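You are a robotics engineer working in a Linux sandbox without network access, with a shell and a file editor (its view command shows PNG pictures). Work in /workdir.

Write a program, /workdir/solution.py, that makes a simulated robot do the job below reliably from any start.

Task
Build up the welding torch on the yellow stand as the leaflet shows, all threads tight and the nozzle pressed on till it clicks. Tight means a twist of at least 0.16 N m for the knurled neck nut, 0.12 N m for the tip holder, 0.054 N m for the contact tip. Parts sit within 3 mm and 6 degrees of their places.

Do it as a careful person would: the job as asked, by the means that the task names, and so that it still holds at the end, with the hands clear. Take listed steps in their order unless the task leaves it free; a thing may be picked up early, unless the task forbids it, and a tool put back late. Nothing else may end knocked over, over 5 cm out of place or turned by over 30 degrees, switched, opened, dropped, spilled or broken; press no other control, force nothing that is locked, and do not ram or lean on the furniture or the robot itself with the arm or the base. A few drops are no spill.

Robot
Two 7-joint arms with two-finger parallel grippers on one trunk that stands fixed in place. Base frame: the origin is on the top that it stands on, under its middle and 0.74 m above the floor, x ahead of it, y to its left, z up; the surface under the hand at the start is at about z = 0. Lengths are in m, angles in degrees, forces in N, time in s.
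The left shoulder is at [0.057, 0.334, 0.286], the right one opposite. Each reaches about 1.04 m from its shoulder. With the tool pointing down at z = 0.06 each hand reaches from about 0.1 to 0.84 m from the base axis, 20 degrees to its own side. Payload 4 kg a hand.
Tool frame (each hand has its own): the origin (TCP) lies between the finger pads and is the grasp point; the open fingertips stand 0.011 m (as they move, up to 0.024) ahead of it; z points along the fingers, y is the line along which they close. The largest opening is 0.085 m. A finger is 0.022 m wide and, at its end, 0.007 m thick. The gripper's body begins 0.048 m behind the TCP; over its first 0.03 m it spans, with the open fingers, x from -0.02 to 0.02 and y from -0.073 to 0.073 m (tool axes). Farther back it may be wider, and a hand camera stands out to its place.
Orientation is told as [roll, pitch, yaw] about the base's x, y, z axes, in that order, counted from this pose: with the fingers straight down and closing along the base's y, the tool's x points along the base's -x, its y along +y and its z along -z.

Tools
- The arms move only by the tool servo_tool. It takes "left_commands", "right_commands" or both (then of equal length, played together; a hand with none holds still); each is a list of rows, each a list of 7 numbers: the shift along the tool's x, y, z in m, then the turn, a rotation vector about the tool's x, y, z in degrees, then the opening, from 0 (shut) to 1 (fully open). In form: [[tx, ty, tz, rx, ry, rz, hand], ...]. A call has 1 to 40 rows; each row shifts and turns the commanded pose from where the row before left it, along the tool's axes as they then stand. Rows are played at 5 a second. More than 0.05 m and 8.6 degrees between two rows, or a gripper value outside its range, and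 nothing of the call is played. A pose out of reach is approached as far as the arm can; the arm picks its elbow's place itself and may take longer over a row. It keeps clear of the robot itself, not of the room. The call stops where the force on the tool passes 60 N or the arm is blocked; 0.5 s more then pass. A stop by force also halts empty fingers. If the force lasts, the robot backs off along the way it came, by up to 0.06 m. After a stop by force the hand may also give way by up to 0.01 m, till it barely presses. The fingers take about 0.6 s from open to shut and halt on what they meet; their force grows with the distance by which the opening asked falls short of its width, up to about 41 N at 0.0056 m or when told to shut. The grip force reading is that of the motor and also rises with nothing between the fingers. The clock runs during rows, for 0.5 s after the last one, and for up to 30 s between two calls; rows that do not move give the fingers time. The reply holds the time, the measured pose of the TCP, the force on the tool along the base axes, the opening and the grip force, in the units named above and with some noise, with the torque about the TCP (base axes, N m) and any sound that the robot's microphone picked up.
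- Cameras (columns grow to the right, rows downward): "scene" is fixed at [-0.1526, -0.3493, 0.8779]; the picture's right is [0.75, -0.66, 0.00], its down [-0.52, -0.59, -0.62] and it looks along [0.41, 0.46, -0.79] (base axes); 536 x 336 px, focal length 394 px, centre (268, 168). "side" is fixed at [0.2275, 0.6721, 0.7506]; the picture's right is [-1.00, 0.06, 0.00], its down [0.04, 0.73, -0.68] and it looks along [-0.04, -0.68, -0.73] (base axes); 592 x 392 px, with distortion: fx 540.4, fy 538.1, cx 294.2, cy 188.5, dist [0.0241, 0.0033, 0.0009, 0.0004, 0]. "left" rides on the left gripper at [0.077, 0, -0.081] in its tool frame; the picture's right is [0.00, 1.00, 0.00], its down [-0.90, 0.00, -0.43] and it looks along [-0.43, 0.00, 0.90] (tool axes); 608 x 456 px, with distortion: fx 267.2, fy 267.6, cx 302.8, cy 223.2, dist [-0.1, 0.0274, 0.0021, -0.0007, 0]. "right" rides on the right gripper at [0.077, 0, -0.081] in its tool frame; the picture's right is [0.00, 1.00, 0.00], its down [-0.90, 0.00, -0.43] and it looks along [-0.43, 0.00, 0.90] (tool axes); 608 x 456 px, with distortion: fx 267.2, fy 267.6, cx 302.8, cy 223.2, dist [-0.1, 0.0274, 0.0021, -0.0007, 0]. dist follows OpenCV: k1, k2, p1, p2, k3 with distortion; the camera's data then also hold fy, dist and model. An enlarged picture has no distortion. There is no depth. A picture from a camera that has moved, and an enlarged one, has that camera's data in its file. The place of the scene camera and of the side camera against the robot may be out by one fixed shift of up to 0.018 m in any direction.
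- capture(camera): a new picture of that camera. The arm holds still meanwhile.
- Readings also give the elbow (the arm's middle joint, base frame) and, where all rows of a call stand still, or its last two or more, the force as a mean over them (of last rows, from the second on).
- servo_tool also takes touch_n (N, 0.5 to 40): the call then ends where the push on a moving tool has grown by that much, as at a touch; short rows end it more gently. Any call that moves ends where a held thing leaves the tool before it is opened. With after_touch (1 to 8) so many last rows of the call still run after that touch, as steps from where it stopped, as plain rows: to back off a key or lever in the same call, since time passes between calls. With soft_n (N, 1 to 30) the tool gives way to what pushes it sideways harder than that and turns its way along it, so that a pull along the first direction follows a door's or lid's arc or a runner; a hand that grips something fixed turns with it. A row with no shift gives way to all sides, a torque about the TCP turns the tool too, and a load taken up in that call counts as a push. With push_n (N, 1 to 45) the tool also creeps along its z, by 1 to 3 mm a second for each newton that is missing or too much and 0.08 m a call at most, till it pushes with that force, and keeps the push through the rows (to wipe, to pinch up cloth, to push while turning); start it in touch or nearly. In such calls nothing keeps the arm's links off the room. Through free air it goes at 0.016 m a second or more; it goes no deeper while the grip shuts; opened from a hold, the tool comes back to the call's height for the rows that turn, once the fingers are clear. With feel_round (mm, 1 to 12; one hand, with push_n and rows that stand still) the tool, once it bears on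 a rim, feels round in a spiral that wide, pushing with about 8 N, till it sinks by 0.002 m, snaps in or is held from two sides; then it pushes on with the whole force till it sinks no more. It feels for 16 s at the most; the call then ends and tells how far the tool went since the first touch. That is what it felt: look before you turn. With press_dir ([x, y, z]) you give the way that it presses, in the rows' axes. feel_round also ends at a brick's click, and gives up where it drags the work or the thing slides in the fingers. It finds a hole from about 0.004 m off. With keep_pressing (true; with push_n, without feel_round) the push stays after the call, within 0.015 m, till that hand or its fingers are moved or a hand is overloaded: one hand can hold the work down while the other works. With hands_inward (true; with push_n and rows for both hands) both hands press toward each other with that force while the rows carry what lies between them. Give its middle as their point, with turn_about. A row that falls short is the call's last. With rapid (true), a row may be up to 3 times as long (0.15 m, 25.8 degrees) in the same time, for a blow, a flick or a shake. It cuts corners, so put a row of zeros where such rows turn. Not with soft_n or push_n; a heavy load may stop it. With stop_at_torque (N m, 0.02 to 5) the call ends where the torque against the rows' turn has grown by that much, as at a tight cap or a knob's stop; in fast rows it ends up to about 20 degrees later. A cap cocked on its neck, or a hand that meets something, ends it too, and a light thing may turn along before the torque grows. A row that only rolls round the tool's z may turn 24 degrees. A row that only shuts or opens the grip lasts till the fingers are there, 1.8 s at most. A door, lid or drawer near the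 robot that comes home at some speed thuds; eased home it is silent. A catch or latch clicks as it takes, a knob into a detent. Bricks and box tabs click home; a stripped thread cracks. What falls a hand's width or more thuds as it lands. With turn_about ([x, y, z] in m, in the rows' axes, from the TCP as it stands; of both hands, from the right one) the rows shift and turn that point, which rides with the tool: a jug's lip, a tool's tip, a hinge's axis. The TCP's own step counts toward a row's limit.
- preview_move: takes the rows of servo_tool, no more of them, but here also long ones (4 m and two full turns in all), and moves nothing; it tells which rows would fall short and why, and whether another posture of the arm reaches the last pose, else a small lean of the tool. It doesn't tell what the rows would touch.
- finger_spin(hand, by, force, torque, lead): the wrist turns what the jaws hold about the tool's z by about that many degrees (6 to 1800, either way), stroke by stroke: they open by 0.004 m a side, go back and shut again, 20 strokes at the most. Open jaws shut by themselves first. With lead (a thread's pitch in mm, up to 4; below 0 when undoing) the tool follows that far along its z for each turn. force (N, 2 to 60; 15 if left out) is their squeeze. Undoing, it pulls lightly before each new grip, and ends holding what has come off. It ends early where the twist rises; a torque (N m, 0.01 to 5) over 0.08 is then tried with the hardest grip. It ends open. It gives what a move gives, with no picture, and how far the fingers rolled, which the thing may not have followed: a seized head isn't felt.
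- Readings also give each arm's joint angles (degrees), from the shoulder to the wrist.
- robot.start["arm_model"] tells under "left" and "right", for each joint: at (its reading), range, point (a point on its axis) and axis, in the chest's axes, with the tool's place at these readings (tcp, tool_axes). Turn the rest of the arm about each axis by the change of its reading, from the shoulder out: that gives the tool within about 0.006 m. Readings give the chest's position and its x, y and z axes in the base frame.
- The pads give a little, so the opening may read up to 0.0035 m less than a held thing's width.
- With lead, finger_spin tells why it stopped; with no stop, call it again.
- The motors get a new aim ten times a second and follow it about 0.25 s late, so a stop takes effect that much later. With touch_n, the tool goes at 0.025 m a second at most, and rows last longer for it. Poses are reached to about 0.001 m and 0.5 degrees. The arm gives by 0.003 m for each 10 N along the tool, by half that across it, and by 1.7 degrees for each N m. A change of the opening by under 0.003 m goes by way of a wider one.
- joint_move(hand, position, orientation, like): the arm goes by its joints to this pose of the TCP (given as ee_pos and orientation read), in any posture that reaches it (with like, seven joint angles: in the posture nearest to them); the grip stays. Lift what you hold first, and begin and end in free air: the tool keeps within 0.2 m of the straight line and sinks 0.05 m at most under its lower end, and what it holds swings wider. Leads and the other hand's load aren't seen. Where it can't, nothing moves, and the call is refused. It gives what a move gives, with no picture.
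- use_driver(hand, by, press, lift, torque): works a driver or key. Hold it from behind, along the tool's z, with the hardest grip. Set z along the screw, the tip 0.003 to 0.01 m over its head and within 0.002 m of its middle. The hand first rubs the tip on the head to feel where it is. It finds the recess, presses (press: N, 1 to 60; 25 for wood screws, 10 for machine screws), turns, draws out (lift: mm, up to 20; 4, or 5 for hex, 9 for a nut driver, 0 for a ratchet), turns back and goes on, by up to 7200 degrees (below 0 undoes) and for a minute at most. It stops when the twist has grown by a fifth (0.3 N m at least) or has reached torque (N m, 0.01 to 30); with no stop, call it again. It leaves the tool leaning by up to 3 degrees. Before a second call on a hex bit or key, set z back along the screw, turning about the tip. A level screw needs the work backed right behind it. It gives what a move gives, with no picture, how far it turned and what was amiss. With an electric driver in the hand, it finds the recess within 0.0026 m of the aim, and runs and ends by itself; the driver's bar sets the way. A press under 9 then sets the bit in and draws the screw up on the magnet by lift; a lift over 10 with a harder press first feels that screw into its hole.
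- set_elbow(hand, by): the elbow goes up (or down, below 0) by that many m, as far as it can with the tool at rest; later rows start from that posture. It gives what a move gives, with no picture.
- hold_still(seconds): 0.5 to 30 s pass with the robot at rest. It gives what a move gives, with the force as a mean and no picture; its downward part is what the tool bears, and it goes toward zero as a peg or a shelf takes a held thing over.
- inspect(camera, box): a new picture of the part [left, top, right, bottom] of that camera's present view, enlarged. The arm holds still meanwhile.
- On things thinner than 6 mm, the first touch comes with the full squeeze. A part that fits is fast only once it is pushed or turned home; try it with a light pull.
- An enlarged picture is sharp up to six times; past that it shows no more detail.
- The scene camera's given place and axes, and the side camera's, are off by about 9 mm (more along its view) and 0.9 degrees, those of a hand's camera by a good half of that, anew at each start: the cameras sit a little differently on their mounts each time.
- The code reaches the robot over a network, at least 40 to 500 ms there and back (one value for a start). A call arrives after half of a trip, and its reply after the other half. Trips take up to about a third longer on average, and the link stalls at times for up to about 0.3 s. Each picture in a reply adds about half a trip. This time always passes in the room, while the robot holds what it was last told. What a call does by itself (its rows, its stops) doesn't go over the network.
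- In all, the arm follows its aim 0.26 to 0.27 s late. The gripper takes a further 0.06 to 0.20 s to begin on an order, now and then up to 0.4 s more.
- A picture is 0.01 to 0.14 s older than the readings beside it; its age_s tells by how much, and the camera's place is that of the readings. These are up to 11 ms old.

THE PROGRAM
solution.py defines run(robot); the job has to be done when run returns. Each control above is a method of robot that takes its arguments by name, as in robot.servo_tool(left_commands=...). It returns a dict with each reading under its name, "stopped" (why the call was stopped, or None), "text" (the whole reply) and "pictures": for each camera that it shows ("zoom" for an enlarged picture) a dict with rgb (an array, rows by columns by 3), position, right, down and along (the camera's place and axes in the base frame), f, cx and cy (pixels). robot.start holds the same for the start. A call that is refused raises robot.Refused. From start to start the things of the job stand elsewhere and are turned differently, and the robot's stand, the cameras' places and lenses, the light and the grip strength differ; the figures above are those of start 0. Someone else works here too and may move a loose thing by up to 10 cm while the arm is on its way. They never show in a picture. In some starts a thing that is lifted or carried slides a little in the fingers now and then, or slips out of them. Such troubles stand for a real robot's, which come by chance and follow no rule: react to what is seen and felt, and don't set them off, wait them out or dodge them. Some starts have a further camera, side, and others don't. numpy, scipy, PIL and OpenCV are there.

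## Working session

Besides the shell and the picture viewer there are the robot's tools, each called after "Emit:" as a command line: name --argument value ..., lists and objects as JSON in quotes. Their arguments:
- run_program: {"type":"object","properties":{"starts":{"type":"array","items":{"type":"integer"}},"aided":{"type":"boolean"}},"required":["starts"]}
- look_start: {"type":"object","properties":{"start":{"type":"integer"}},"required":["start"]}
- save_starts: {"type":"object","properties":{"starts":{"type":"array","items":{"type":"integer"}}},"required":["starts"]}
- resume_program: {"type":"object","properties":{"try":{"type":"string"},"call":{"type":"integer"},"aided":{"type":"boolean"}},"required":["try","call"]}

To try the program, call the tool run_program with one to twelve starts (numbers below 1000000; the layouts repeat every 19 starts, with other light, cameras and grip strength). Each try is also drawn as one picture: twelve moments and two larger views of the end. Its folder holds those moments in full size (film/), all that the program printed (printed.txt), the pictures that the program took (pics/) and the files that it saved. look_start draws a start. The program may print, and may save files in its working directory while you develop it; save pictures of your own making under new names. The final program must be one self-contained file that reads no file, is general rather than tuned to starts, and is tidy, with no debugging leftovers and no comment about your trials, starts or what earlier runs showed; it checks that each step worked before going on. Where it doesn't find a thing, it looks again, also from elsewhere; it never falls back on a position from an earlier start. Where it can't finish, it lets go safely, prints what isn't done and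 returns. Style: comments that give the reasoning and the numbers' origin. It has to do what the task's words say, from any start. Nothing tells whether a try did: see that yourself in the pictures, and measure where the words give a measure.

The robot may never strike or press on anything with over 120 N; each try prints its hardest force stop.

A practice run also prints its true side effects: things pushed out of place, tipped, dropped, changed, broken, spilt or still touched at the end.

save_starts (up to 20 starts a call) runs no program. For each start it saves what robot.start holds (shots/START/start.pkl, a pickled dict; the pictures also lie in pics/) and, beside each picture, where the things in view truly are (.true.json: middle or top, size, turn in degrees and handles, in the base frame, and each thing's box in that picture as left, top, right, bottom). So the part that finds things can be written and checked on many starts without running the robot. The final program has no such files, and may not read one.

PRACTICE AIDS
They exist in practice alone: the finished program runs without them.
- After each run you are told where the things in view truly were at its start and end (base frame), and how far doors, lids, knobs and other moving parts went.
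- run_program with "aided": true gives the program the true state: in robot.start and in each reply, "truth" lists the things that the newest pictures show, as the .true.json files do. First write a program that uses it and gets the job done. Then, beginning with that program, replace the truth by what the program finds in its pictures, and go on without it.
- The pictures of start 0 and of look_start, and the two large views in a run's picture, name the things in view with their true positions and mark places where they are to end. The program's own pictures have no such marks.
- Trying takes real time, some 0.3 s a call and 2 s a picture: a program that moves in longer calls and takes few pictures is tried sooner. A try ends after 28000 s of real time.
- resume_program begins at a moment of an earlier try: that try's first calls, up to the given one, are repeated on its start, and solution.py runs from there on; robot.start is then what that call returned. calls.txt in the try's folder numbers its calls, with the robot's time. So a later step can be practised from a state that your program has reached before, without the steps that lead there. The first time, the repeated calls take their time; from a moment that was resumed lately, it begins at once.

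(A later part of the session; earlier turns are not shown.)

Emit:
run_program --starts '[9,14]' --aided true

```text
start 9: the program ran to its end; ended at 132 s after 75 calls; force stops 0; side effects: none; picture: runs/018_start9/film.png
truly, at the start (base frame, m): torch neck middle [0.835, -0.113, 0.065], turned -1.0 degrees; insulator middle [0.342, -0.008, 0.007], turned 158.0 degrees; gas diffuser middle [0.386, -0.313, 0.007], turned 79.0 degrees; knurled neck nut middle [0.297, -0.099, 0.01], turned -63.0 degrees; tip holder middle [0.605, -0.192, 0.014], turned 106.0 degrees; contact tip middle [0.852, -0.067, 0.005], turned 32.0 degrees; gas nozzle middle [0.208, -0.03, 0.034], turned 176.0 degrees; leaflet middle [0.451, 0.198, 0.133], turned -7.0 degrees
truly, at the end (base frame, m): torch neck middle [0.835, -0.113, 0.065], turned -1.0 degrees; insulator middle [0.342, -0.008, 0.007], turned 158.0 degrees; gas diffuser middle [0.386, -0.313, 0.007], turned 79.0 degrees; knurled neck nut middle [0.297, -0.099, 0.01], turned -63.0 degrees; tip holder middle [0.605, -0.192, 0.014], turned 106.0 degrees; contact tip middle [0.852, -0.067, 0.005], turned 32.0 degrees; gas nozzle middle [0.208, -0.03, 0.034], turned 176.0 degrees; leaflet middle [0.451, 0.198, 0.133], turned -7.0 degrees
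[ 0.7685 -0.0977  0.065 ] tilt0.0 err [-66.5  15.3   0. ] T0 0.1s
 #49 t96 reco neck sc NO s0.03 sh0.91 c0.00 alt0.00 [ 0.7667 -0.1027  0.065 ] tilt0.0 err [-68.3  10.3   0. ] T0 0.2s
 #50 t96 reco neck sc OK s0.79 sh0.91 c0.18 alt0.06 [ 0.8385 -0.1126  0.065 ] tilt0.0 err [3.5 0.4 0. ] T0 0.2s
 #51 t96 reco nozzle sc OK s0.81 sh1.00 c0.89 alt0.41 [ 0.2006 -0.0245  0.0335] tilt0.0 err [-7.4  5.5 -0.5] T0 0.4s
 #52 t96 reco nut le OK s0.75 sh1.00 c0.31 alt0.51 [ 0.296  -0.0968  0.0095] tilt0.0 err [-1.   2.2 -0.5] T0 0.5s
 #53 t96 reco holder sc OK s0.84 sh1.00 c0.87 alt0.48 [ 0.6069 -0.1909  0.014 ] tilt0.0 err [1.9 1.1 0. ] T0 0.5s
 #54 t96 reco tip si NO s0.58 sh1.00 c0.02 alt0.04 [0.321  0.0055 0.005 ] tilt90.0 err [-531.    72.5    0. ] T90 0.4s
 #55 t96 reco tip sc NO s0.43 sh0.87 c0.33 alt0.34 [ 0.8612 -0.0778  0.016 ] tilt0.0 err [  9.2 -10.8  11. ] T90 0.3s
 #56 t96 reco tip si NO s0.57 sh1.00 c0.01 alt0.03 [0.3205 0.006  0.005 ] tilt90.0 err [-531.5   73.     0. ] T90 0.4s
 #57 t96 reco tip si NO s0.54 sh1.00 c0.01 alt0.02 [0.3177 0.001  0.005 ] tilt90.0 err [-534.3   68.     0. ] T90 0.4s
 #58 t96 reco tip si NO s0.45 sh1.00 c0.02 alt0.00 [ 0.4574 -0.1206  0.005 ] tilt90.0 err [-394.6  -53.6    0. ] T90 0.4s
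 #59 t96 reco tip le NO s0.44 sh1.00 c0.01 alt0.02 [ 0.3392 -0.0035  0.005 ] tilt90.0 err [-512.8   63.5    0. ] T90 0.5s
 #60 t96 reco insulator ri OK s0.69 sh1.00 c0.87 alt0.53 [ 0.3392 -0.0061  0.007 ] tilt0.0 err [-2.8  1.9  0. ] T0 0.4s
 #61 t96 reco diffuser ri OK s0.62 sh1.00 c0.51 alt0.33 [ 0.3843 -0.3139  0.007 ] tilt0.0 err [-1.7 -0.9  0. ] T0 0.3s
 #68 t108 reco tip si NO s0.51 sh0.76 c0.02 alt0.06 [0.3219 0.0051 0.005 ] tilt90.0 err [-530.1   72.1    0. ] T90 0.3s
 #69 t108 reco tip sc NO s0.42 sh0.88 c0.33 alt0.33 [ 0.8612 -0.0778  0.016 ] tilt0.0 err [  9.2 -10.8  11. ] T90 0.3s
 #70 t108 reco tip si NO s0.46 sh1.00 c0.02 alt0.00 [ 0.4574 -0.1207  0.005 ] tilt90.0 err [-394.6  -53.7    0. ] T90 0.4s
 #71 t108 reco tip le NO s0.51 sh0.82 c0.04 alt0.10 [ 0.4952 -0.1424  0.0146] tilt90.0 err [-356.8  -75.4    9.6] T90 4.1s
 #72 t108 reco tip ri NO s0.48 sh1.00 c0.07 alt0.00 [ 0.4898 -0.1473  0.0256] tilt0.0 err [-362.2  -80.3   20.6] T90 5.1s
 #73 t108 reco tip le NO s0.32 sh1.00 c0.00 alt0.00 [ 0.7558 -0.0869  0.04  ] tilt0.0 err [-96.2 -19.9  35. ] T90 4.1s
 #74 t108 reco tip ri OK s0.74 sh0.60 c0.55 alt0.00 [ 0.85   -0.0661  0.005 ] tilt90.0 err [-2.   0.9  0. ] T90 4.1s
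The torch is built up.
real 168 cpu 31 sim 131.8 calls 76

start 14: the program ran to its end; ended at 117 s after 61 calls; force stops 0; side effects: none; picture: runs/018_start14/film.png
truly, at the start (base frame, m): torch neck middle [0.885, -0.151, 0.065], turned 22.0 degrees; insulator middle [0.399, -0.139, 0.007], turned -7.0 degrees; gas diffuser middle [0.573, -0.015, 0.007], turned 73.0 degrees; knurled neck nut middle [0.736, -0.087, 0.01], turned -160.0 degrees; tip holder middle [0.44, -0.064, 0.014], turned -161.0 degrees; contact tip middle [0.864, -0.201, 0.016], turned 38.0 degrees; gas nozzle middle [0.267, -0.173, 0.034], turned 93.0 degrees; leaflet middle [0.532, 0.238, 0.133], turned 5.0 degrees
truly, at the end (base frame, m): torch neck middle [0.885, -0.151, 0.065], turned 22.0 degrees; insulator middle [0.399, -0.139, 0.007], turned -7.0 degrees; gas diffuser middle [0.573, -0.015, 0.007], turned 73.0 degrees; knurled neck nut middle [0.736, -0.087, 0.01], turned -160.0 degrees; tip holder middle [0.44, -0.064, 0.014], turned -161.0 degrees; contact tip middle [0.864, -0.201, 0.016], turned 38.0 degrees; gas nozzle middle [0.267, -0.173, 0.034], turned 93.0 degrees; leaflet middle [0.532, 0.238, 0.133], turned 5.0 degrees
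-0.1, 0.7, 0.9] T [0.04, -0.02, 0.03] w 0.0853 left hand out of reach, approached as far as the arm can: row 1
   #23 t51 set_e l [0.5001, -0.1112, 0.1867] F [-0.1, -0.2, 0.2] T [0.01, 0.02, 0.0] w 0.0853 left hand out of reach, approached as far as the arm can: row 1
   #28 t72 set_e r [0.5049, -0.1123, 0.1846] F [-0.5, 0.1, 0.8] T [-0.02, 0.0, -0.02] w 0.0852 right hand out of reach, approached as far as the arm can: row 1
CAL [ 0.5391 -0.11    0.    ] -0.32 
    left [-4.7 -2.2  7.1] [ 0.3  -0.03  0.44] 
    right [-5.3 -0.1  3.4] [-0.32 -0.01  0.14] 
    scene [-1.8 10.7 -8.4] [-0.12  0.76  0.24] 
    side [0. 0. 0.] [0. 0. 0.]
 #46 t102 reco leaflet sc OK s0.92 sh1.00 c0.84 alt0.00 [0.5315 0.2405 0.1325] tilt0.0 err [-0.5  2.5 -0.5] T0 1.0s
 #47 t102 reco block si OK s0.77 sh1.00 c0.79 alt0.00 [ 0.8443 -0.1654  0.012 ] tilt0.0 err [-12.7  -2.4   0. ] T0 0.3s
 #48 t102 reco neck sc NO s0.05 sh0.94 c0.00 alt0.00 [ 0.8256 -0.1824  0.065 ] tilt0.0 err [-59.4 -31.4   0. ] T0 0.1s
 #49 t102 reco neck sc OK s0.78 sh0.95 c0.22 alt0.30 [ 0.8858 -0.1536  0.065 ] tilt0.0 err [ 0.8 -2.6  0. ] T0 0.1s
 #50 t102 reco nozzle si OK s0.79 sh1.00 c0.86 alt0.44 [ 0.2403 -0.1736  0.0335] tilt0.0 err [-26.7  -0.6  -0.5] T0 0.4s
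 #51 t102 reco nut ri NO s0.21 sh0.56 c0.38 alt0.19 [-0.1149  0.3778  0.0095] tilt180.0 err [-850.9  464.8   -0.5] T0 0.5s
 #52 t102 reco nut sc OK s0.79 sh1.00 c0.45 alt0.52 [ 0.7368 -0.0883  0.0095] tilt0.0 err [ 0.8 -1.3 -0.5] T0 0.4s
 #53 t102 reco holder si NO s0.40 sh0.98 c0.80 alt0.33 [ 0.4684 -0.0778  0.008 ] tilt90.0 err [ 28.4 -13.8  -6. ] T0 0.5s
 #54 t102 reco holder si OK s0.79 sh1.00 c0.79 alt0.56 [ 0.419  -0.0631  0.014 ] tilt0.0 err [-21.    0.9   0. ] T0 0.5s
 #55 t102 reco tip le NO s0.38 sh1.00 c0.77 alt0.29 [ 0.2642 -0.1653  0.005 ] tilt90.0 err [-599.8   35.7  -11. ] T0 0.4s
 #56 t102 reco tip ri NO s0.33 sh0.81 c0.67 alt0.25 [ 0.2584 -0.1695  0.005 ] tilt90.0 err [-605.6   31.5  -11. ] T0 0.5s
 #57 t102 reco tip sc NO s0.47 sh1.00 c0.83 alt0.30 [ 0.2622 -0.1735  0.005 ] tilt90.0 err [-601.8   27.5  -11. ] T0 0.4s
 #58 t102 reco tip si OK s0.60 sh0.49 c0.23 alt0.09 [ 0.8544 -0.2065  0.005 ] tilt90.0 err [ -9.6  -5.5 -11. ] T0 0.4s
 #59 t102 reco insulator si OK s0.64 sh1.00 c0.93 alt0.54 [ 0.3759 -0.1392  0.007 ] tilt0.0 err [-23.1  -0.2   0. ] T0 0.4s
 #60 t102 reco diffuser sc OK s0.76 sh1.00 c0.36 alt0.52 [ 0.5721 -0.0144  0.007 ] tilt0.0 err [-0.9  0.6  0. ] T0 0.3s
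The torch is built up.
real 131 cpu 12 sim 117.1 calls 62
```

```bash
cd /workdir/dev; ls -la . src; wc -l src/*; cat f1.txt | tail -60; ls ../runs
```

```text
.:
total 10224
drwxr-xr-x 5 agent agent    4096 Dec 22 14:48 .
drwxr-xr-x 7 agent agent    4096 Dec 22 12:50 ..
-rw-r--r-- 1 agent agent     243 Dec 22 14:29 ed.py
-rw-r--r-- 1 agent agent    2472 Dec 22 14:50 f1.txt
-rw-r--r-- 1 agent agent    5128 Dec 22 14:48 fake.py
-rw-r--r-- 1 agent agent     589 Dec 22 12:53 k0.py
-rw-r--r-- 1 agent agent    7911 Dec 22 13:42 lib0.py
-rw-r--r-- 1 agent agent 2328557 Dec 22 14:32 m.png
-rw-r--r-- 1 agent agent 1701820 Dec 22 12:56 m2.png
-rw-r--r-- 1 agent agent 2770143 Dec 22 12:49 m_scene.png
-rw-r--r-- 1 agent agent 3400388 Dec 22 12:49 m_side.png
-rw-r--r-- 1 agent agent    2963 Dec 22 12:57 meas.py
-rw-r--r-- 1 agent agent    1453 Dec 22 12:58 meas2.py
-rw-r--r-- 1 agent agent    1553 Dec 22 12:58 meas3.py
-rwxr-xr-x 1 agent agent      60 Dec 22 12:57 mk.sh
-rwxr-xr-x 1 agent agent     138 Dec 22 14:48 mkdev.sh
-rw-r--r-- 1 agent agent     478 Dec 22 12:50 mont.py
drwxr-xr-x 2 agent agent    4096 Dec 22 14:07 old
-rw-r--r-- 1 agent agent      21 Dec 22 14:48 only_survey.py
-rw-r--r-- 1 agent agent   76710 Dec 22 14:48 sol.py
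drwxr-xr-x 2 agent agent    4096 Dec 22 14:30 src
-rw-r--r-- 1 agent agent    1076 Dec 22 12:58 stand2.pkl
-rw-r--r-- 1 agent agent    1133 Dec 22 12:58 stand2b.pkl
-rw-r--r-- 1 agent agent     664 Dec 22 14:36 stands.json
-rw-r--r-- 1 agent agent    1453 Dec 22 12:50 t1.py
-rw-r--r-- 1 agent agent    1244 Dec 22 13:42 t10.py
-rw-r--r-- 1 agent agent     971 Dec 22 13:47 t11.py
-rw-r--r-- 1 agent agent    1037 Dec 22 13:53 t12.py
-rw-r--r-- 1 agent agent     518 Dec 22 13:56 t13.py
-rw-r--r-- 1 agent agent    1245 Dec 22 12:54 t2.py
-rw-r--r-- 1 agent agent    1076 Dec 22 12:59 t3.py
-rw-r--r-- 1 agent agent    1510 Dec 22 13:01 t4.py
-rw-r--r-- 1 agent agent     662 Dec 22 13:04 t5.py
-rw-r--r-- 1 agent agent     870 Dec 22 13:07 t6.py
-rw-r--r-- 1 agent agent    1301 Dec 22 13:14 t7.py
-rw-r--r-- 1 agent agent    1117 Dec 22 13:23 t8.py
-rw-r--r-- 1 agent agent    1348 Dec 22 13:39 t9.py
-rw-r--r-- 1 agent agent     584 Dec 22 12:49 tr.py
-rw-r--r-- 1 agent agent    1274 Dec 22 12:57 u.py
-rw-r--r-- 1 agent agent    1173 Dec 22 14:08 v1.py
-rw-r--r-- 1 agent agent    1178 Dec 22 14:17 v2.py
-rw-r--r-- 1 agent agent     681 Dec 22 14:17 v3.py
-rw-r--r-- 1 agent agent    1079 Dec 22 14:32 v4.py
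-rw-r--r-- 1 agent agent     590 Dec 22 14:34 v5.py
drwxr-xr-x 2 agent agent    4096 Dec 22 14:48 vers
-rw-r--r-- 1 agent agent    3587 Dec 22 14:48 wrap.py
-rw-r--r-- 1 agent agent     380 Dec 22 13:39 zs.py

src:
total 104
drwxr-xr-x 2 agent agent  4096 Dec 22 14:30 .
drwxr-xr-x 5 agent agent  4096 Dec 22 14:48 ..
-rw-r--r-- 1 agent agent   958 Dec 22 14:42 00_head.py
-rw-r--r-- 1 agent agent  7670 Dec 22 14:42 10_geom.py
-rw-r--r-- 1 agent agent  6211 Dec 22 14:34 20_things.py
-rw-r--r-- 1 agent agent 12632 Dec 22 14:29 30_view.py
-rw-r--r-- 1 agent agent  4308 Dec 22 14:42 40_body.py
-rw-r--r-- 1 agent agent  5199 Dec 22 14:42 50_arm.py
-rw-r--r-- 1 agent agent  7835 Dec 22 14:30 60_bench.py
-rw-r--r-- 1 agent agent 11082 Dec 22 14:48 70_plan.py
-rw-r--r-- 1 agent agent 20815 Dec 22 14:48 80_job.py
   28 src/00_head.py
  197 src/10_geom.py
  131 src/20_things.py
  256 src/30_view.py
   78 src/40_body.py
  112 src/50_arm.py
  151 src/60_bench.py
  222 src/70_plan.py
  439 src/80_job.py
 1614 total
## 1 [neck l 10 z106 3s] [nut l -30 z27 5s] <l -20 arc 300 5s> [insulator l -10 z30 1s] [holder r 0 z28 0s] <r 0 arc 240 0s> [diffuser l 0 z28 1s] [tip r -20 z35 0s] <l 0 arc 285 0s> [nozzle l 0 z64 0s] 
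   The torch is built up. lrllllrrrrss sim 833 calls 232 pics 67 cpu 18
## 3 [neck r -20 z107 2s] [nut r -30 z27 5s] <r -30 arc 165 4s> [insulator r -10 z30 0s] [holder r 0 z31 0s] <r 0 arc 240 0s> [diffuser r -10 z30 1s] [tip r -10 z34 1s] <l 0 arc 270 0s> [nozzle l 0 z64 0s] 
   The torch is built up. lrllllrrrrss sim 780 calls 222 pics 69 cpu 16
## 4 [neck r -20 z107 1s] [nut r -30 z27 5s] <l -20 arc 195 5s> [insulator r -10 z30 1s] [holder l 0 z28 0s] <r 0 arc 240 0s> [diffuser l -10 z30 2s] [tip l 0 z38 2s] <l 0 arc 285 0s> [nozzle l 0 z64 1s] 
   The torch is built up. lrllllrrrrss sim 874 calls 243 pics 69 cpu 18
## 5 [neck r 10 z106 0s] [nut r -30 z27 9s] <r -30 arc 270 3s> [insulator l 20 z31 3s] [holder r 0 z28 0s] <r 0 arc 240 0s> [diffuser r -10 z30 2s] [tip r 0 z35 0s] <r 0 arc 270 0s> [nozzle r 0 z64 0s] 
   The torch is built up. lrlrrrrss sim 778 calls 222 pics 65 cpu 22
## 6 [neck r -20 z107 1s] [nut r -30 z27 6s] <r -30 arc 165 4s> [insulator r 0 z30 0s] [holder l 0 z28 1s] <r 0 arc 240 0s> [diffuser l 0 z28 1s] [tip l 0 z35 0s] <l 0 arc 270 0s> [nozzle r -30 z54 0s] 
   The torch is built up. lrllllrrrrss sim 860 calls 241 pics 70 cpu 16
## 7 [neck r -10 z106 0s] [nut r -30 z27 5s] <r -30 arc 180 4s> [insulator r 0 z30 0s] [holder r -10 z30 1s] <r 0 arc 240 0s> [diffuser r 0 z28 1s] [tip l 0 z35 2s] <l 0 arc 285 0s> [nozzle r 0 z64 0s] 
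   The torch is built up. lrllllrrrrss sim 803 calls 228 pics 70 cpu 16
## 8 [neck r 20 z107 0s] [nut r 20 z27 3s] <r -20 arc 300 4s> [insulator r -10 z30 1s] [holder r 0 z28 0s] <r 0 arc 240 0s> [diffuser r 0 z28 1s] [tip r 0 z38 0s] <r 0 arc 285 0s> [nozzle r 0 z64 0s] 
   The torch is built up. lrrrrrss sim 714 calls 211 pics 67 cpu 12
## 10 [neck r 10 z106 0s] [nut r -30 z27 5s] <r -30 arc 270 3s> [insulator l -10 z30 1s] [holder r 0 z28 0s] <r 0 arc 240 0s> [diffuser r 0 z28 0s] [tip l -80 z28 1s] <l 0 arc 285 0s> [nozzle r 0 z64 1s] 
   The torch is built up. lrllllrrrrss sim 802 calls 225 pics 70 cpu 15
## 17 [neck r 0 z104 1s] [nut l -30 z27 1s] <l -30 arc 300 3s> [insulator l 0 z30 0s] [holder l 0 z28 0s] <r 0 arc 240 0s> [diffuser l 0 z28 0s] [tip r 0 z38 3s] <l 0 arc 270 0s> [nozzle l 0 z64 0s] 
   The torch is built up. lrllllrrrrss sim 802 calls 227 pics 69 cpu 12
002_start10
003_start2
004_start2
005_start2
006_start2
007_start2
008_start2
009_start2
010_start2
011_start2
012_start2
013_start2
014_start2
015_start2
016_start2
018_start14
018_start9
```

```bash
cd /workdir/dev; cat src/00_head* src/10_geom* src/20_things* src/30_view*
```

```text
"""Builds up the welding torch on the yellow stand.

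The leaflet's order is: neck, knurled nut, insulator, tip holder, gas diffuser, contact tip,
nozzle. Every thing is found by its colour and measured by laying the edges of its model on
enlarged pictures; the hand cameras are first calibrated on the stand. Arm, grip and path are
chosen with a model of the robot and of all that stands round it. Each part is measured again
in the fingers, set on by touch, screwed or pressed home, and checked in a picture.

Lengths are in m, and in mm where they describe a shape; angles are in degrees.
"""

import heapq
import itertools
import math
from dataclasses import dataclass
from functools import cache, cached_property

import cv2
import numpy as np
from numpy.linalg import norm
from scipy.spatial import ConvexHull
from scipy.spatial.transform import Rotation


class Trouble(Exception):
    """Something did not go as it should; the message says what."""




# ---------------------------------------------------------------- geometry

MM = 0.001
UP = np.array([0.0, 0.0, 1.0])
FINGERS_DOWN = np.diag([-1.0, 1.0, -1.0])   # tool axes at orientation [0, 0, 0]


def unit(v):
    return v / np.maximum(norm(v, axis=-1, keepdims=True), 1e-12)


def turn(axis, degrees):
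    """Rotation matrix about "x", "y" or "z"."""
    return rotation([math.radians(degrees) * (axis == name) for name in "xyz"])


def rotation(rotvec):
    return cv2.Rodrigues(np.asarray(rotvec, float))[0]


def rotvec(matrix):
    return Rotation.from_matrix(matrix).as_rotvec()


def slope(v):
    """The angle between a direction and the z axis."""
    return math.degrees(math.atan2(math.hypot(v[0], v[1]), v[2]))


def heading(v):
    return math.degrees(math.atan2(v[1], v[0]))


def wrap(degrees, period=360):
    return (degrees + period / 2) % period - period / 2


class Pose:
    """A place p and axes R; called on points, it takes them to the outer frame."""

    def __init__(self, p=(0, 0, 0), R=np.eye(3)):
        self.p, self.R = np.array(p, float), np.array(R, float)

    def __call__(self, points):
        return np.asarray(points) @ self.R.T + self.p

    def __matmul__(self, other):
        return Pose(self(other.p), self.R @ other.R)

    @property
    def axis(self):
        return self.R[:, 2]

    def inv(self):
        return Pose(-self.p @ self.R, self.R.T)

    def moved(self, shift):
        return Pose(self.p + shift, self.R)

    def turned(self, axis, degrees):
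        """Turned about an axis of its own."""
        return Pose(self.p, self.R @ turn(axis, degrees))

    def nudged(self, step):
        """Shifted by step[:3] (mm) and turned by step[3:] (degrees), in its own axes."""
        return self @ Pose(step[:3] * MM, rotation(np.radians(step[3:])))

    def toward(self, other, share):
        """That share of the straight way to the other pose."""
        way = self.inv() @ other
        return self @ Pose(way.p * share, rotation(rotvec(way.R) * share))


def ring(radius, z, sides=36):
    a = np.arange(sides) * 2 * np.pi / sides
    return np.c_[radius * np.sin(a), radius * np.cos(a), np.full(sides, z)]


def lathe(*profile, sides=36):
    """Corners of a turned body, from (radius, height) pairs."""
    return np.vstack([ring(r, z, sides) for r, z in profile])


def oblong(half_x, half_y, z):
    return np.array([[half_x, half_y, z], [-half_x, half_y, z],
                     [-half_x, -half_y, z], [half_x, -half_y, z]], float)


def slab(half_x, half_y, bottom, top, bevel=0):
    return np.vstack([oblong(half_x, half_y, bottom), oblong(half_x, half_y, top - bevel),
                      oblong(half_x - bevel, half_y - bevel, top)])


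def prism(half_x, *outline):
    """Corners of a body with this (y, z) outline, drawn out along x."""
    return np.array([(x, y, z) for y, z in outline for x in (-half_x, half_x)], float)


def lattice(span, step, first=(1, 0, 0), second=(0, 1, 0)):
    """Offsets that cover a disc in the plane of two directions."""
    n = int(span / step)
    a, b = np.mgrid[-n:n + 1, -n:n + 1].reshape(2, -1) * step
    near = np.hypot(a, b) <= span
    return np.outer(a[near], first) + np.outer(b[near], second)


class Shape:
    """A union of convex bodies (corners in mm), and the rims of holes in their flat ends.

    One description serves for outlines, for edge fitting and for clearances.
    """

    def __init__(self, bodies, rims=(), spacing=1.0):
        self.bodies = [np.asarray(b, float) * MM for b in bodies]
        self.corners = np.vstack(self.bodies)
        self.low, self.high = self.corners.min(axis=0), self.corners.max(axis=0)
        self.box = np.array(list(itertools.product(*zip(self.low, self.high))))
        self.middle = (self.low + self.high) / 2
        self.radius = norm(self.corners - self.middle, axis=1).max()
        self.planes, edges = [], []
        for body in self.bodies:
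            hull = ConvexHull(body)
            self.planes.append(np.unique(hull.equations.round(7), axis=0))
            normals = hull.equations[:, :3]
            for face, neighbours in enumerate(hull.neighbors):
                for corner, other in enumerate(neighbours):
                    if other > face and normals[face] @ normals[other] < 0.9999:
                        a, b = body[np.delete(hull.simplices[face], corner)]
                        edges.append((a, b - a, normals[face], normals[other]))
        for rim in rims:
            rim = rim * MM
            face = UP if rim[0, 2] > 0 else -UP
            edges += [(a, b - a, face, face) for a, b in zip(rim, np.roll(rim, 1, axis=0))]
        # Points along the edges, each with its edge's direction and the two faces' normals.
        counts = [max(1, round(norm(edge[1]) / (spacing * MM))) for edge in edges]
        starts, spans, self.first, self.second = np.repeat(edges, counts, axis=0).swapaxes(0, 1)
        shares = np.concatenate([(np.arange(n) + 0.5) / n for n in counts])
        self.points, self.tangents = starts + spans * shares[:, None], unit(spans)
        bend = np.sum(self.first * self.second, axis=1)
        self.sharp = (bend < np.cos(np.radians(31))) | (bend > 0.9999)   # creases and rims
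        # A thinned set of them is enough to feel for clearance.
        cells = np.unique(np.round(self.points / (4 * MM)), axis=0, return_index=True)[1]
        self.probes = np.vstack([self.corners, self.points[cells]])

    def hides(self, points, eye):
        """Which of the points the shape hides from the eye (all in its own frame)."""
        hidden = np.zeros(len(points), bool)
        rays = eye - points
        for planes in self.planes:
            # 0.05 mm of slack keeps a body from hiding its own surface.
            height = points @ planes[:, :3].T + planes[:, 3] + 0.05 * MM
            rate = rays @ planes[:, :3].T + 1e-15
            cut = -height / rate
            enter = np.where(rate < 0, cut, 0).max(axis=1)
            leave = np.where(rate > 0, cut, 1).min(axis=1)
            hidden |= np.maximum(enter, 0) < np.minimum(leave, 1)
        return hidden

    def edges(self, eye):
        """Points and tangents of the outline and the creases that show from the eye."""
        rays = eye - self.points
        first = np.sum(rays * self.first, axis=1) > 0
        second = np.sum(rays * self.second, axis=1) > 0
        chosen = np.flatnonzero((first != second) | (self.sharp & first))
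        chosen = chosen[~self.hides(self.points[chosen], eye)]
        return self.points[chosen], self.tangents[chosen]

    def distance(self, points):
        """Distance of points from the shape; never too large, and negative inside."""
        return np.min([(points @ p[:, :3].T + p[:, 3]).max(axis=-1) for p in self.planes], axis=0)


class Solid:
    """A shape at a place."""

    def __init__(self, shape, pose=Pose()):
        self.shape, self.pose, self.back = shape, pose, pose.inv()
        box = pose(shape.box)
        self.low, self.high = box.min(axis=0), box.max(axis=0)

    def distance(self, points):
        return self.shape.distance(self.back(points))

    def gap(self, other, enough):
        """The gap between two solids, where it is less than enough."""
        if max((self.low - other.high).max(), (other.low - self.high).max()) > enough:
            return enough
        for a, b in ((self, other), (other, self)):
            points = (b.back @ a.pose)(a.shape.probes)
            near = np.all((points > b.shape.low - enough) & (points < b.shape.high + enough), axis=1)
            if near.any():
                enough = min(enough, b.shape.distance(points[near]).min())
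        return enough


# ---------------------------------------------------------------- the things on the bench
# Their sizes were measured by fitting these models to enlarged pictures.

def colour(brightness=(0, 9), greenness=(-9, 9), warmth=(-9, 9)):
    """Bounds on log brightness, log(green^2 / (red blue)) and log(red / blue)."""
    return np.array([brightness, greenness, warmth], float).T


GREEN = colour((3.6, 5.4), (0.14, 0.42), (-0.3, 0.4))
YELLOW = colour((3.9, 9), (0.55, 9), (0.9, 9))
BRASS = colour((3.3, 9), (0.38, 9), (0.55, 9))
COPPER = colour((3.2, 9), (-0.35, 0.45), (0.6, 9))
RED = colour((3.2, 9), (-9, -0.4), (0.45, 9))
WHITE = colour((4.9, 9), (-0.12, 0.13), (-0.2, 0.45))
BLACK = colour((0, 4.3), (-0.2, 0.13), (-0.3, 0.3))


def standing(period=1, step=1):
    """Upright poses, at the turns that look different."""
    return [Pose().turned("z", yaw) for yaw in range(0, period, step)]


def tipped(shape, tilt, period=360):
    """Poses that rest on the ground at this tilt, with the middle over the origin."""
    R = turn("y", tilt)
    rest = Pose([-(R @ shape.middle)[0], 0, -(shape.corners @ R[2]).min()], R)
    return [yaw @ rest for yaw in standing(period, 10)]


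@dataclass(eq=False)
class Thing:
    name: str
    shape: Shape
    colour: np.ndarray
    rests: list                 # the poses in which it is most likely to stand
    grain: float                # the step of the search for it
    pose: Pose = None           # where it is, if that is known

    @property
    def solid(self):
        return Solid(self.shape, self.pose)

    @property
    def middle(self):
        return self.pose(self.shape.middle)


@dataclass(eq=False, kw_only=True)
class Part(Thing):
    """A part of the torch. Its heights on the torch are those of its foot over the bench."""

    tilts: tuple                # the other tilts at which it can come to rest
    band: tuple                 # the stretch of its length that the pads may hold
    width: float                # its thickness there
    rim: float                  # the height at which it meets the first narrow fit
    rest: float                 # the height at which it stays on by itself
    seat: float                 # the height at which it is home
    pitch: float = 0.0          # of its thread
    torque: float = 0.0         # what the task calls tight
    keyed: bool = False         # it fits at two turns only
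    flats: bool = False         # the band is a hexagon, with flats across its x axis
    snaps: bool = False
    grain: float = 1.2 * MM

    @cached_property
    def falls(self):
        return [tipped(self.shape, tilt, 360 if tilt < 180 else 60 if self.flats else 1)
                for tilt in self.tilts]


WALL_SHAPE = Shape([slab(1500, 100, 0, 1500) + (0, 100, 0)], spacing=1000)


def make_stand():
    """Plate, block, black body, threaded socket, side pipe and bolts."""
    def level(body, x, z):
        return body[:, [0, 2, 1]] + (x, 0, z)

    bodies = [slab(60, 45, 0, 9.6), slab(30, 26, 9.6, 45.3),
              lathe((19, 45.3), (19, 77.5), (15.5, 80.6)),
              lathe((11.7, 80.6), (11.7, 96.2), (11.3, 97)),
              level(lathe((8.6, 26), (8.6, 51.5)), 0, 27)]
    bodies += [lathe((5.8, 9.6), (5.8, 13.5), sides=6) + at for at in oblong(48, 33, 0)]
    bodies += [level(lathe((4.6, -26), (4.6, -29.5), sides=6), x, 17) for x in (-21, 21)]
    return Thing("stand", Shape(bodies, [oblong(6.6, 4.6, 97)], 2), YELLOW, standing(360, 6), 4 * MM)


def make_block():
    """The nylon block in which the neck waits."""
    return Thing("nylon block", Shape([slab(60, 30, 0, 24)], spacing=2), WHITE,
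                 standing(180, 6), 4 * MM)


def make_leaflet():
    """A sloping board on a flat foot; its y axis points away from the reader."""
    bodies = [prism(210, (-92, 0), (-92, 2.5), (59, 265), (62, 263)),
              prism(210, (-92, 0), (-92, 2.5), (96, 2.5), (96, 0))]
    return Thing("leaflet", Shape(bodies, spacing=8), WHITE, standing(360, 5), 10 * MM)


def make_parts():
    """The parts, in the leaflet's order."""
    neck = Shape([slab(6, 4, 0, 14), lathe((11, 14), (11, 18)), lathe((8.5, 18), (8.5, 89)),
                  lathe((5.5, 89), (5.5, 102)), lathe((3.9, 102), (3.9, 109), (3, 110))])
    nut = Shape([lathe((18.7, 0), (18.7, 14)), lathe((16.6, 14), (16.6, 18.3), (15.8, 19))],
                [ring(9.7, 19), ring(12.3, 0)])
    insulator = Shape([lathe((13.5, 0), (13.5, 2.5)), lathe((10.5, 2.5), (10.5, 13.2), (9.8, 14))],
                      [ring(6.5, 14), ring(6.5, 0)])
    holder = Shape([lathe((9.2, 0), (9.2, 11.7), sides=6), lathe((6, 11.7), (6, 27.3), (5.3, 28))],
                   [ring(3.4, 28), ring(4.4, 0)])
    diffuser = Shape([lathe((9.5, 0), (9.5, 13.3), (8.9, 14))], [ring(6.9, 14), ring(6.9, 0)])
    tip = Shape([lathe((2.9, 0), (2.9, 6)), lathe((5, 6), (5, 25), (3.5, 31.4), (2.8, 32))])
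    nozzle = Shape([lathe((13.3, 0), (13.3, 45), (10.2, 67))], [ring(8.1, 67), ring(10.8, 0)])
    return [
        Part("torch neck", neck, BRASS, [], tilts=(92,), band=(0.022, 0.087), width=0.017,
             rim=0.097, rest=0.083, seat=0.083, keyed=True, grain=2 * MM),
        Part("knurled neck nut", nut, BLACK, standing(), tilts=(90, 180), band=(0.002, 0.014),
             width=0.037, rim=0.158, rest=0.0925, seat=0.088, pitch=0.0015, torque=0.16),
        Part("insulator", insulator, RED, standing(), tilts=(106, 180), band=(0.004, 0.013),
             width=0.021, rim=0.193, rest=0.172, seat=0.172),
        Part("tip holder", holder, BRASS, standing(60, 15), tilts=(90, 180), band=(0.002, 0.012),
             width=0.017, rim=0.193, rest=0.191, seat=0.186, pitch=0.00125, torque=0.12, flats=True),
        Part("gas diffuser", diffuser, WHITE, standing(), tilts=(90,), band=(0.002, 0.013),
             width=0.019, rim=0.214, rest=0.198, seat=0.198),
        Part("contact tip", tip, COPPER, standing(), tilts=(90,), band=(0.008, 0.025),
             width=0.010, rim=0.214, rest=0.212, seat=0.208, pitch=0.001, torque=0.054),
        Part("gas nozzle", nozzle, COPPER, standing(), tilts=(90, 180), band=(0.004, 0.045),
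             width=0.026, rim=0.212, rest=0.181, seat=0.175, snaps=True, grain=2 * MM),
    ]


# ---------------------------------------------------------------- pictures

CLEAR_EDGE = 0.05   # relative change a pixel; the bench's mottling and the grain stay near 0.01
DIRECTIONS = 8      # edge directions that the coarse search tells apart


class Camera:
    """A camera; mount is its true pose in the axes that the robot tells for it."""

    def __init__(self, robot, name):
        self.robot, self.name, self.mount = robot, name, Pose()
        self.first = View(robot.start["pictures"][name], self)

    def told(self):
        """Its present pose, as the robot tells it."""
        return self.first.told

    def window(self, point, span):
        """The box that shows span to all sides of the point, or None if that is out of view."""
        pose, size = self.told() @ self.mount, self.first.size
        centre = self.first.pixels(point, pose)
        if not self.first.inside(centre, 8):
            return None
        # An enlargement is sharp up to six times.
        share = 2 * span * self.first.focal[1] / ((point - pose.p) @ pose.axis) / size[1]
        half = size / 2 * np.clip(share, 1 / 6, 1)
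        centre = np.clip(centre, half, size - half)
        return [round(v) for v in (*(centre - half), *(centre + half))]

    def capture(self):
        return View(self.robot.capture(camera=self.name)["pictures"][self.name], self)

    def zoom(self, box):
        return View(self.robot.inspect(camera=self.name, box=box)["pictures"]["zoom"], self)


class View:
    """A picture, its camera, and the solids (screens) that may hide things in it."""

    def __init__(self, picture, camera):
        self.rgb, self.camera, self.screens = picture["rgb"], camera, []
        self.size = np.array(self.rgb.shape[1::-1])
        axes = np.column_stack([picture["right"], picture["down"], picture["along"]])
        self.told = Pose(picture["position"], Rotation.from_matrix(axes).as_matrix())
        self.focal = np.array([picture["f"], picture.get("fy", picture["f"])], float)
        self.centre = np.array([picture["cx"], picture["cy"]]) - 0.5   # from corners to indices
        self.dist = np.array(picture.get("dist", np.zeros(5)), float)
        smooth = cv2.GaussianBlur(np.float32(self.rgb), (0, 0), 0.8)
        red, green, blue = cv2.split(np.log(smooth + 8))   # 8 keeps the grain in the dark small
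        self.colours = cv2.merge([(red + green) / 2, 2 * green - red - blue, red - blue])
        # For edges a change of hue counts three times, since shade and gleam have little of it.
        grey = smooth.mean(axis=2)
        self.vivid = 3 * smooth - 2 * grey[..., None]
        self.level = np.sqrt(3) * (cv2.blur(grey, (15, 15)) + 20)

    @property
    def pose(self):
        return self.told @ self.camera.mount

    def pixels(self, points, pose=None):
        """Where points of the base frame show; those out of the lens's field land far off."""
        local = (pose or self.pose).inv()(points)
        xy = local[..., :2] / np.maximum(local[..., 2:], 1e-3)
        if self.dist.any():
            k1, k2, p1, p2, k3 = self.dist
            x, y = np.moveaxis(np.clip(xy, -2, 2), -1, 0)
            r2 = np.minimum(x * x + y * y, 3)
            skew = np.stack([2 * p1 * x * y + p2 * (r2 + 2 * x * x),
                             2 * p2 * x * y + p1 * (r2 + 2 * y * y)], axis=-1)
            xy = xy * (1 + k1 * r2 + k2 * r2 ** 2 + k3 * r2 ** 3)[..., None] + skew
        return xy * self.focal + self.centre

    def on_level(self, pixels, z):
        """Where the rays of these pixels meet the level z."""
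        xy = (np.reshape(pixels, (-1, 1, 2)) - self.centre) / self.focal
        xy = cv2.undistortPoints(xy, np.eye(3), self.dist)[:, 0]
        rays = np.c_[xy, np.ones(len(xy))] @ self.pose.R.T
        return self.pose.p + rays * (z - self.pose.p[2]) / np.minimum(rays[:, 2:], -1e-3)

    def inside(self, pixels, border):
        return np.all((pixels >= border) & (pixels < self.size - 1 - border), axis=-1)

    def shows(self, points):
        """Which of the points are in the picture and behind no screen."""
        return self.inside(self.pixels(points), 4) & unscreened(points, self.pose.p, self.screens)

    def scale(self, point):
        """Pixels to the metre at this point."""
        return self.focal[0] / max((point - self.pose.p) @ self.pose.axis, 0.01)

    def coloured(self, bounds):
        return cv2.inRange(self.colours, *bounds) > 0

    def outline(self, solids):
        """The mask of the pixels that the solids cover."""
        mask = np.zeros(self.rgb.shape[:2], np.uint8)
        for solid in solids:
            for body in solid.shape.bodies:
                corners = solid.pose(body)
                corners = corners[(corners - self.pose.p) @ self.pose.axis > 0.01]
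                if len(corners):
                    corners = np.int32(np.clip(self.pixels(corners), -5000, 5000) * 8)
                    cv2.fillConvexPoly(mask, cv2.convexHull(corners), 1, shift=3)
        return mask > 0

    def patches(self, thing):
        """The places where a patch of the thing's colour shows, each with its misfit in size."""
        hidden = cv2.dilate(np.uint8(self.outline(self.screens)), np.ones((5, 5))) > 0
        mask = np.uint8(self.coloured(thing.colour) & ~hidden)
        count, _, stats, centres = cv2.connectedComponentsWithStats(mask)
        if count < 2:
            return []
        spots = self.on_level(centres[1:], thing.shape.middle[2])
        areas = stats[1:, cv2.CC_STAT_AREA] / np.array([self.scale(s) for s in spots]) ** 2
        # Seen whole, a thing covers about the square of its radius; much of it may be hidden.
        excess = np.log(areas / thing.shape.radius ** 2)
        return [(abs(more - 0.5), spot) for more, spot in zip(excess, spots) if -3.5 < more < 1.8]

    def edge_maps(self, shrink):
        """For each direction, how clearly such an edge runs near each pixel of a smaller copy."""
        vivid, level = (cv2.resize(image, None, fx=shrink, fy=shrink, interpolation=cv2.INTER_AREA)
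                        for image in (self.vivid, self.level))
        dx, dy = (cv2.Sobel(vivid, -1, *order) / (8 * level[..., None]) for order in ((1, 0), (0, 1)))
        whole = np.sum(dx * dx + dy * dy, axis=2) + 1e-9
        maps = []
        for a in np.arange(DIRECTIONS) * np.pi / DIRECTIONS:
            across = np.sum((dx * np.cos(a) + dy * np.sin(a)) ** 2, axis=2)
            clear = np.tanh(np.sqrt(across) / CLEAR_EDGE) ** 2 * (across / whole) ** 3
            maps.append(np.float32(clear))
        return maps


def unscreened(points, eye, screens):
    shown = np.ones(len(points), bool)
    for screen in screens:
        shown &= ~screen.shape.hides(screen.back(points), screen.back(eye))
    return shown


def sample(image, pixels):
    u, v = np.moveaxis(np.float32(pixels), -1, 0)
    return cv2.remap(image, u, v, cv2.INTER_LINEAR, borderMode=cv2.BORDER_REPLICATE)


class Edges:
    """The edges that a shape should show in a view, and the search for them in the picture."""

    def __init__(self, view, shape, pose, screened=True):
        points, tangents = shape.edges(pose.inv()(view.pose.p))
        keep = view.shows(pose(points)) if screened else np.ones(len(points), bool)
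        self.view, self.points, self.share = view, points[keep], keep.mean()
        self.at = view.pixels(pose(self.points))
        along = unit(view.pixels(pose(self.points + tangents[keep] * 0.1 * MM)) - self.at)
        self.normals = along[:, ::-1] * [1, -1]

    def match(self, reach):
        """Finds for each point the likeliest true edge within reach (pixels), and its merit."""
        offsets = np.arange(-reach - 0.5, reach + 0.75, 0.5)
        step = self.normals[:, None]
        at = self.at[:, None] + offsets[:, None] * step
        change = sample(self.view.vivid, at + step) - sample(self.view.vivid, at - step)
        strength = norm(change, axis=-1) / (2 * sample(self.view.level, at))
        before, here, after = strength[:, :-2], strength[:, 1:-1], strength[:, 2:]
        offsets = offsets[1:-1]
        merit = np.tanh(2 * here / CLEAR_EDGE) ** 2 * ((here >= before) & (here > after))
        best = np.arange(len(at)), (merit * np.exp(-(offsets / reach) ** 2)).argmax(axis=1)
        bulge = np.maximum(2 * here[best] - before[best] - after[best], 1e-6)
        peak = offsets[best[1]] + np.clip(0.25 * (after[best] - before[best]) / bulge, -0.25, 0.25)
        self.found, self.merit = self.at + peak[:, None] * self.normals, merit[best]
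        self.reach = reach

    def misses(self, pose, mount):
        """How far (pixels) each point lies from its true edge, with shape and camera so placed."""
        at = self.view.pixels(pose(self.points), self.view.told @ mount)
        return np.sum((at - self.found) * self.normals, axis=1)


def sweep(view, thing, poses, offsets):
    """Tries each pose at each offset; gives the poses at their best offsets, best first."""
    centre = offsets.mean(axis=0)
    shrink = min(1, 1 / (thing.grain * view.scale(poses[0](thing.shape.middle) + centre)))
    maps = view.edge_maps(shrink)
    ranked = []
    for pose in poses:
        edges = Edges(view, thing.shape, pose.moved(centre), screened=False)
        some = slice(None, None, max(1, len(edges.points) // 80))
        ways = np.round(np.arctan2(*edges.normals[some].T[::-1]) / np.pi * DIRECTIONS) % DIRECTIONS
        at = view.pixels(pose(edges.points[some])[:, None] + offsets)
        inside, at = view.inside(at, 0), (at + 0.5) * shrink - 0.5
        score = sum((sample(maps[int(way)], at[ways == way]) * inside[ways == way]).sum(axis=0)
                    for way in np.unique(ways)) / len(ways)
        ranked.append((score.max(), pose.moved(offsets[score.argmax()])))
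    return [pose for _, pose in sorted(ranked, key=lambda entry: -entry[0])]


# How far a fit may be expected to shift (mm) and turn a thing along and about x, y and z.
ON_THE_GROUND = (10, 10, 0, 0, 0, 20)
MOUNT_PLAY = (4, 4, 4, 0.6, 0.6, 0.6)   # as the robot's description gives it


@dataclass
class Fit:
    pose: Pose
    support: float = 0.0    # the share of the edges in view that the pictures bear out
    share: float = 0.0      # the share of the edges that are in view
    tint: float = 0.0       # the share of its area in view that has the right colour

    @property
    def merit(self):
        return self.support * min(1, self.share / 0.3) * min(1, self.tint / 0.15)


def fit(views, thing, pose, play=ON_THE_GROUND, axes=np.eye(3), cameras=(), seen_at=None):
    """Lays the thing's edges on those of the pictures, searching ever more narrowly.

    The thing moves about its middle, along the given axes. The cameras named move on their
    mounts; since these are wrong at first, seen_at tells where each view shows the thing.
    """
    frame = Pose(pose(thing.shape.middle), axes)
    inner = frame.inv() @ pose
    mounts = {camera: camera.mount for camera in cameras}
    plays = np.array([play] + [MOUNT_PLAY] * len(cameras), float)
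    state = np.zeros(plays.size)

    def placed(state):
        steps = state.reshape(-1, 6) * plays
        for camera, step in zip(cameras, steps[1:]):
            camera.mount = mounts[camera].nudged(step)
        return frame.nudged(steps[0]) @ inner

    def misses(state):
        pose = placed(state)
        return np.concatenate([e.misses(pose, e.view.camera.mount) / e.reach for e in seen])

    for width in np.geomspace(2 * thing.grain, 0.25 * MM, 6):
        seen = [Edges(view, thing.shape, at) for view, at in zip(views, seen_at or [pose] * len(views))]
        seen, seen_at = [edges for edges in seen if len(edges.points)], None
        if not seen:
            return Fit(pose)
        for edges in seen:
            edges.match(max(1.5, width * edges.view.scale(frame.p)))
        merit = np.concatenate([edges.merit for edges in seen])
        miss = misses(state)
        slopes = np.column_stack([(misses(state + 1e-4 * d) - miss) / 1e-4 for d in np.eye(len(state))])
        for _ in range(4):
            # Least squares in which a point counts the less, the farther it lies off.
            weighted = slopes.T * (4 * merit / (1 + (3 * miss) ** 2))
            step = np.linalg.solve(weighted @ slopes + np.eye(len(state)), weighted @ miss + state)
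            state, miss = state - step, miss - slopes @ step
        pose = placed(state)
    view = seen[0].view
    area = view.outline([Solid(thing.shape, pose)])
    tint = view.coloured(thing.colour)[area].sum() / max(area.sum(), 1)
    return Fit(pose, np.mean(merit * np.exp(-miss ** 2)), max(edges.share for edges in seen), tint)
```

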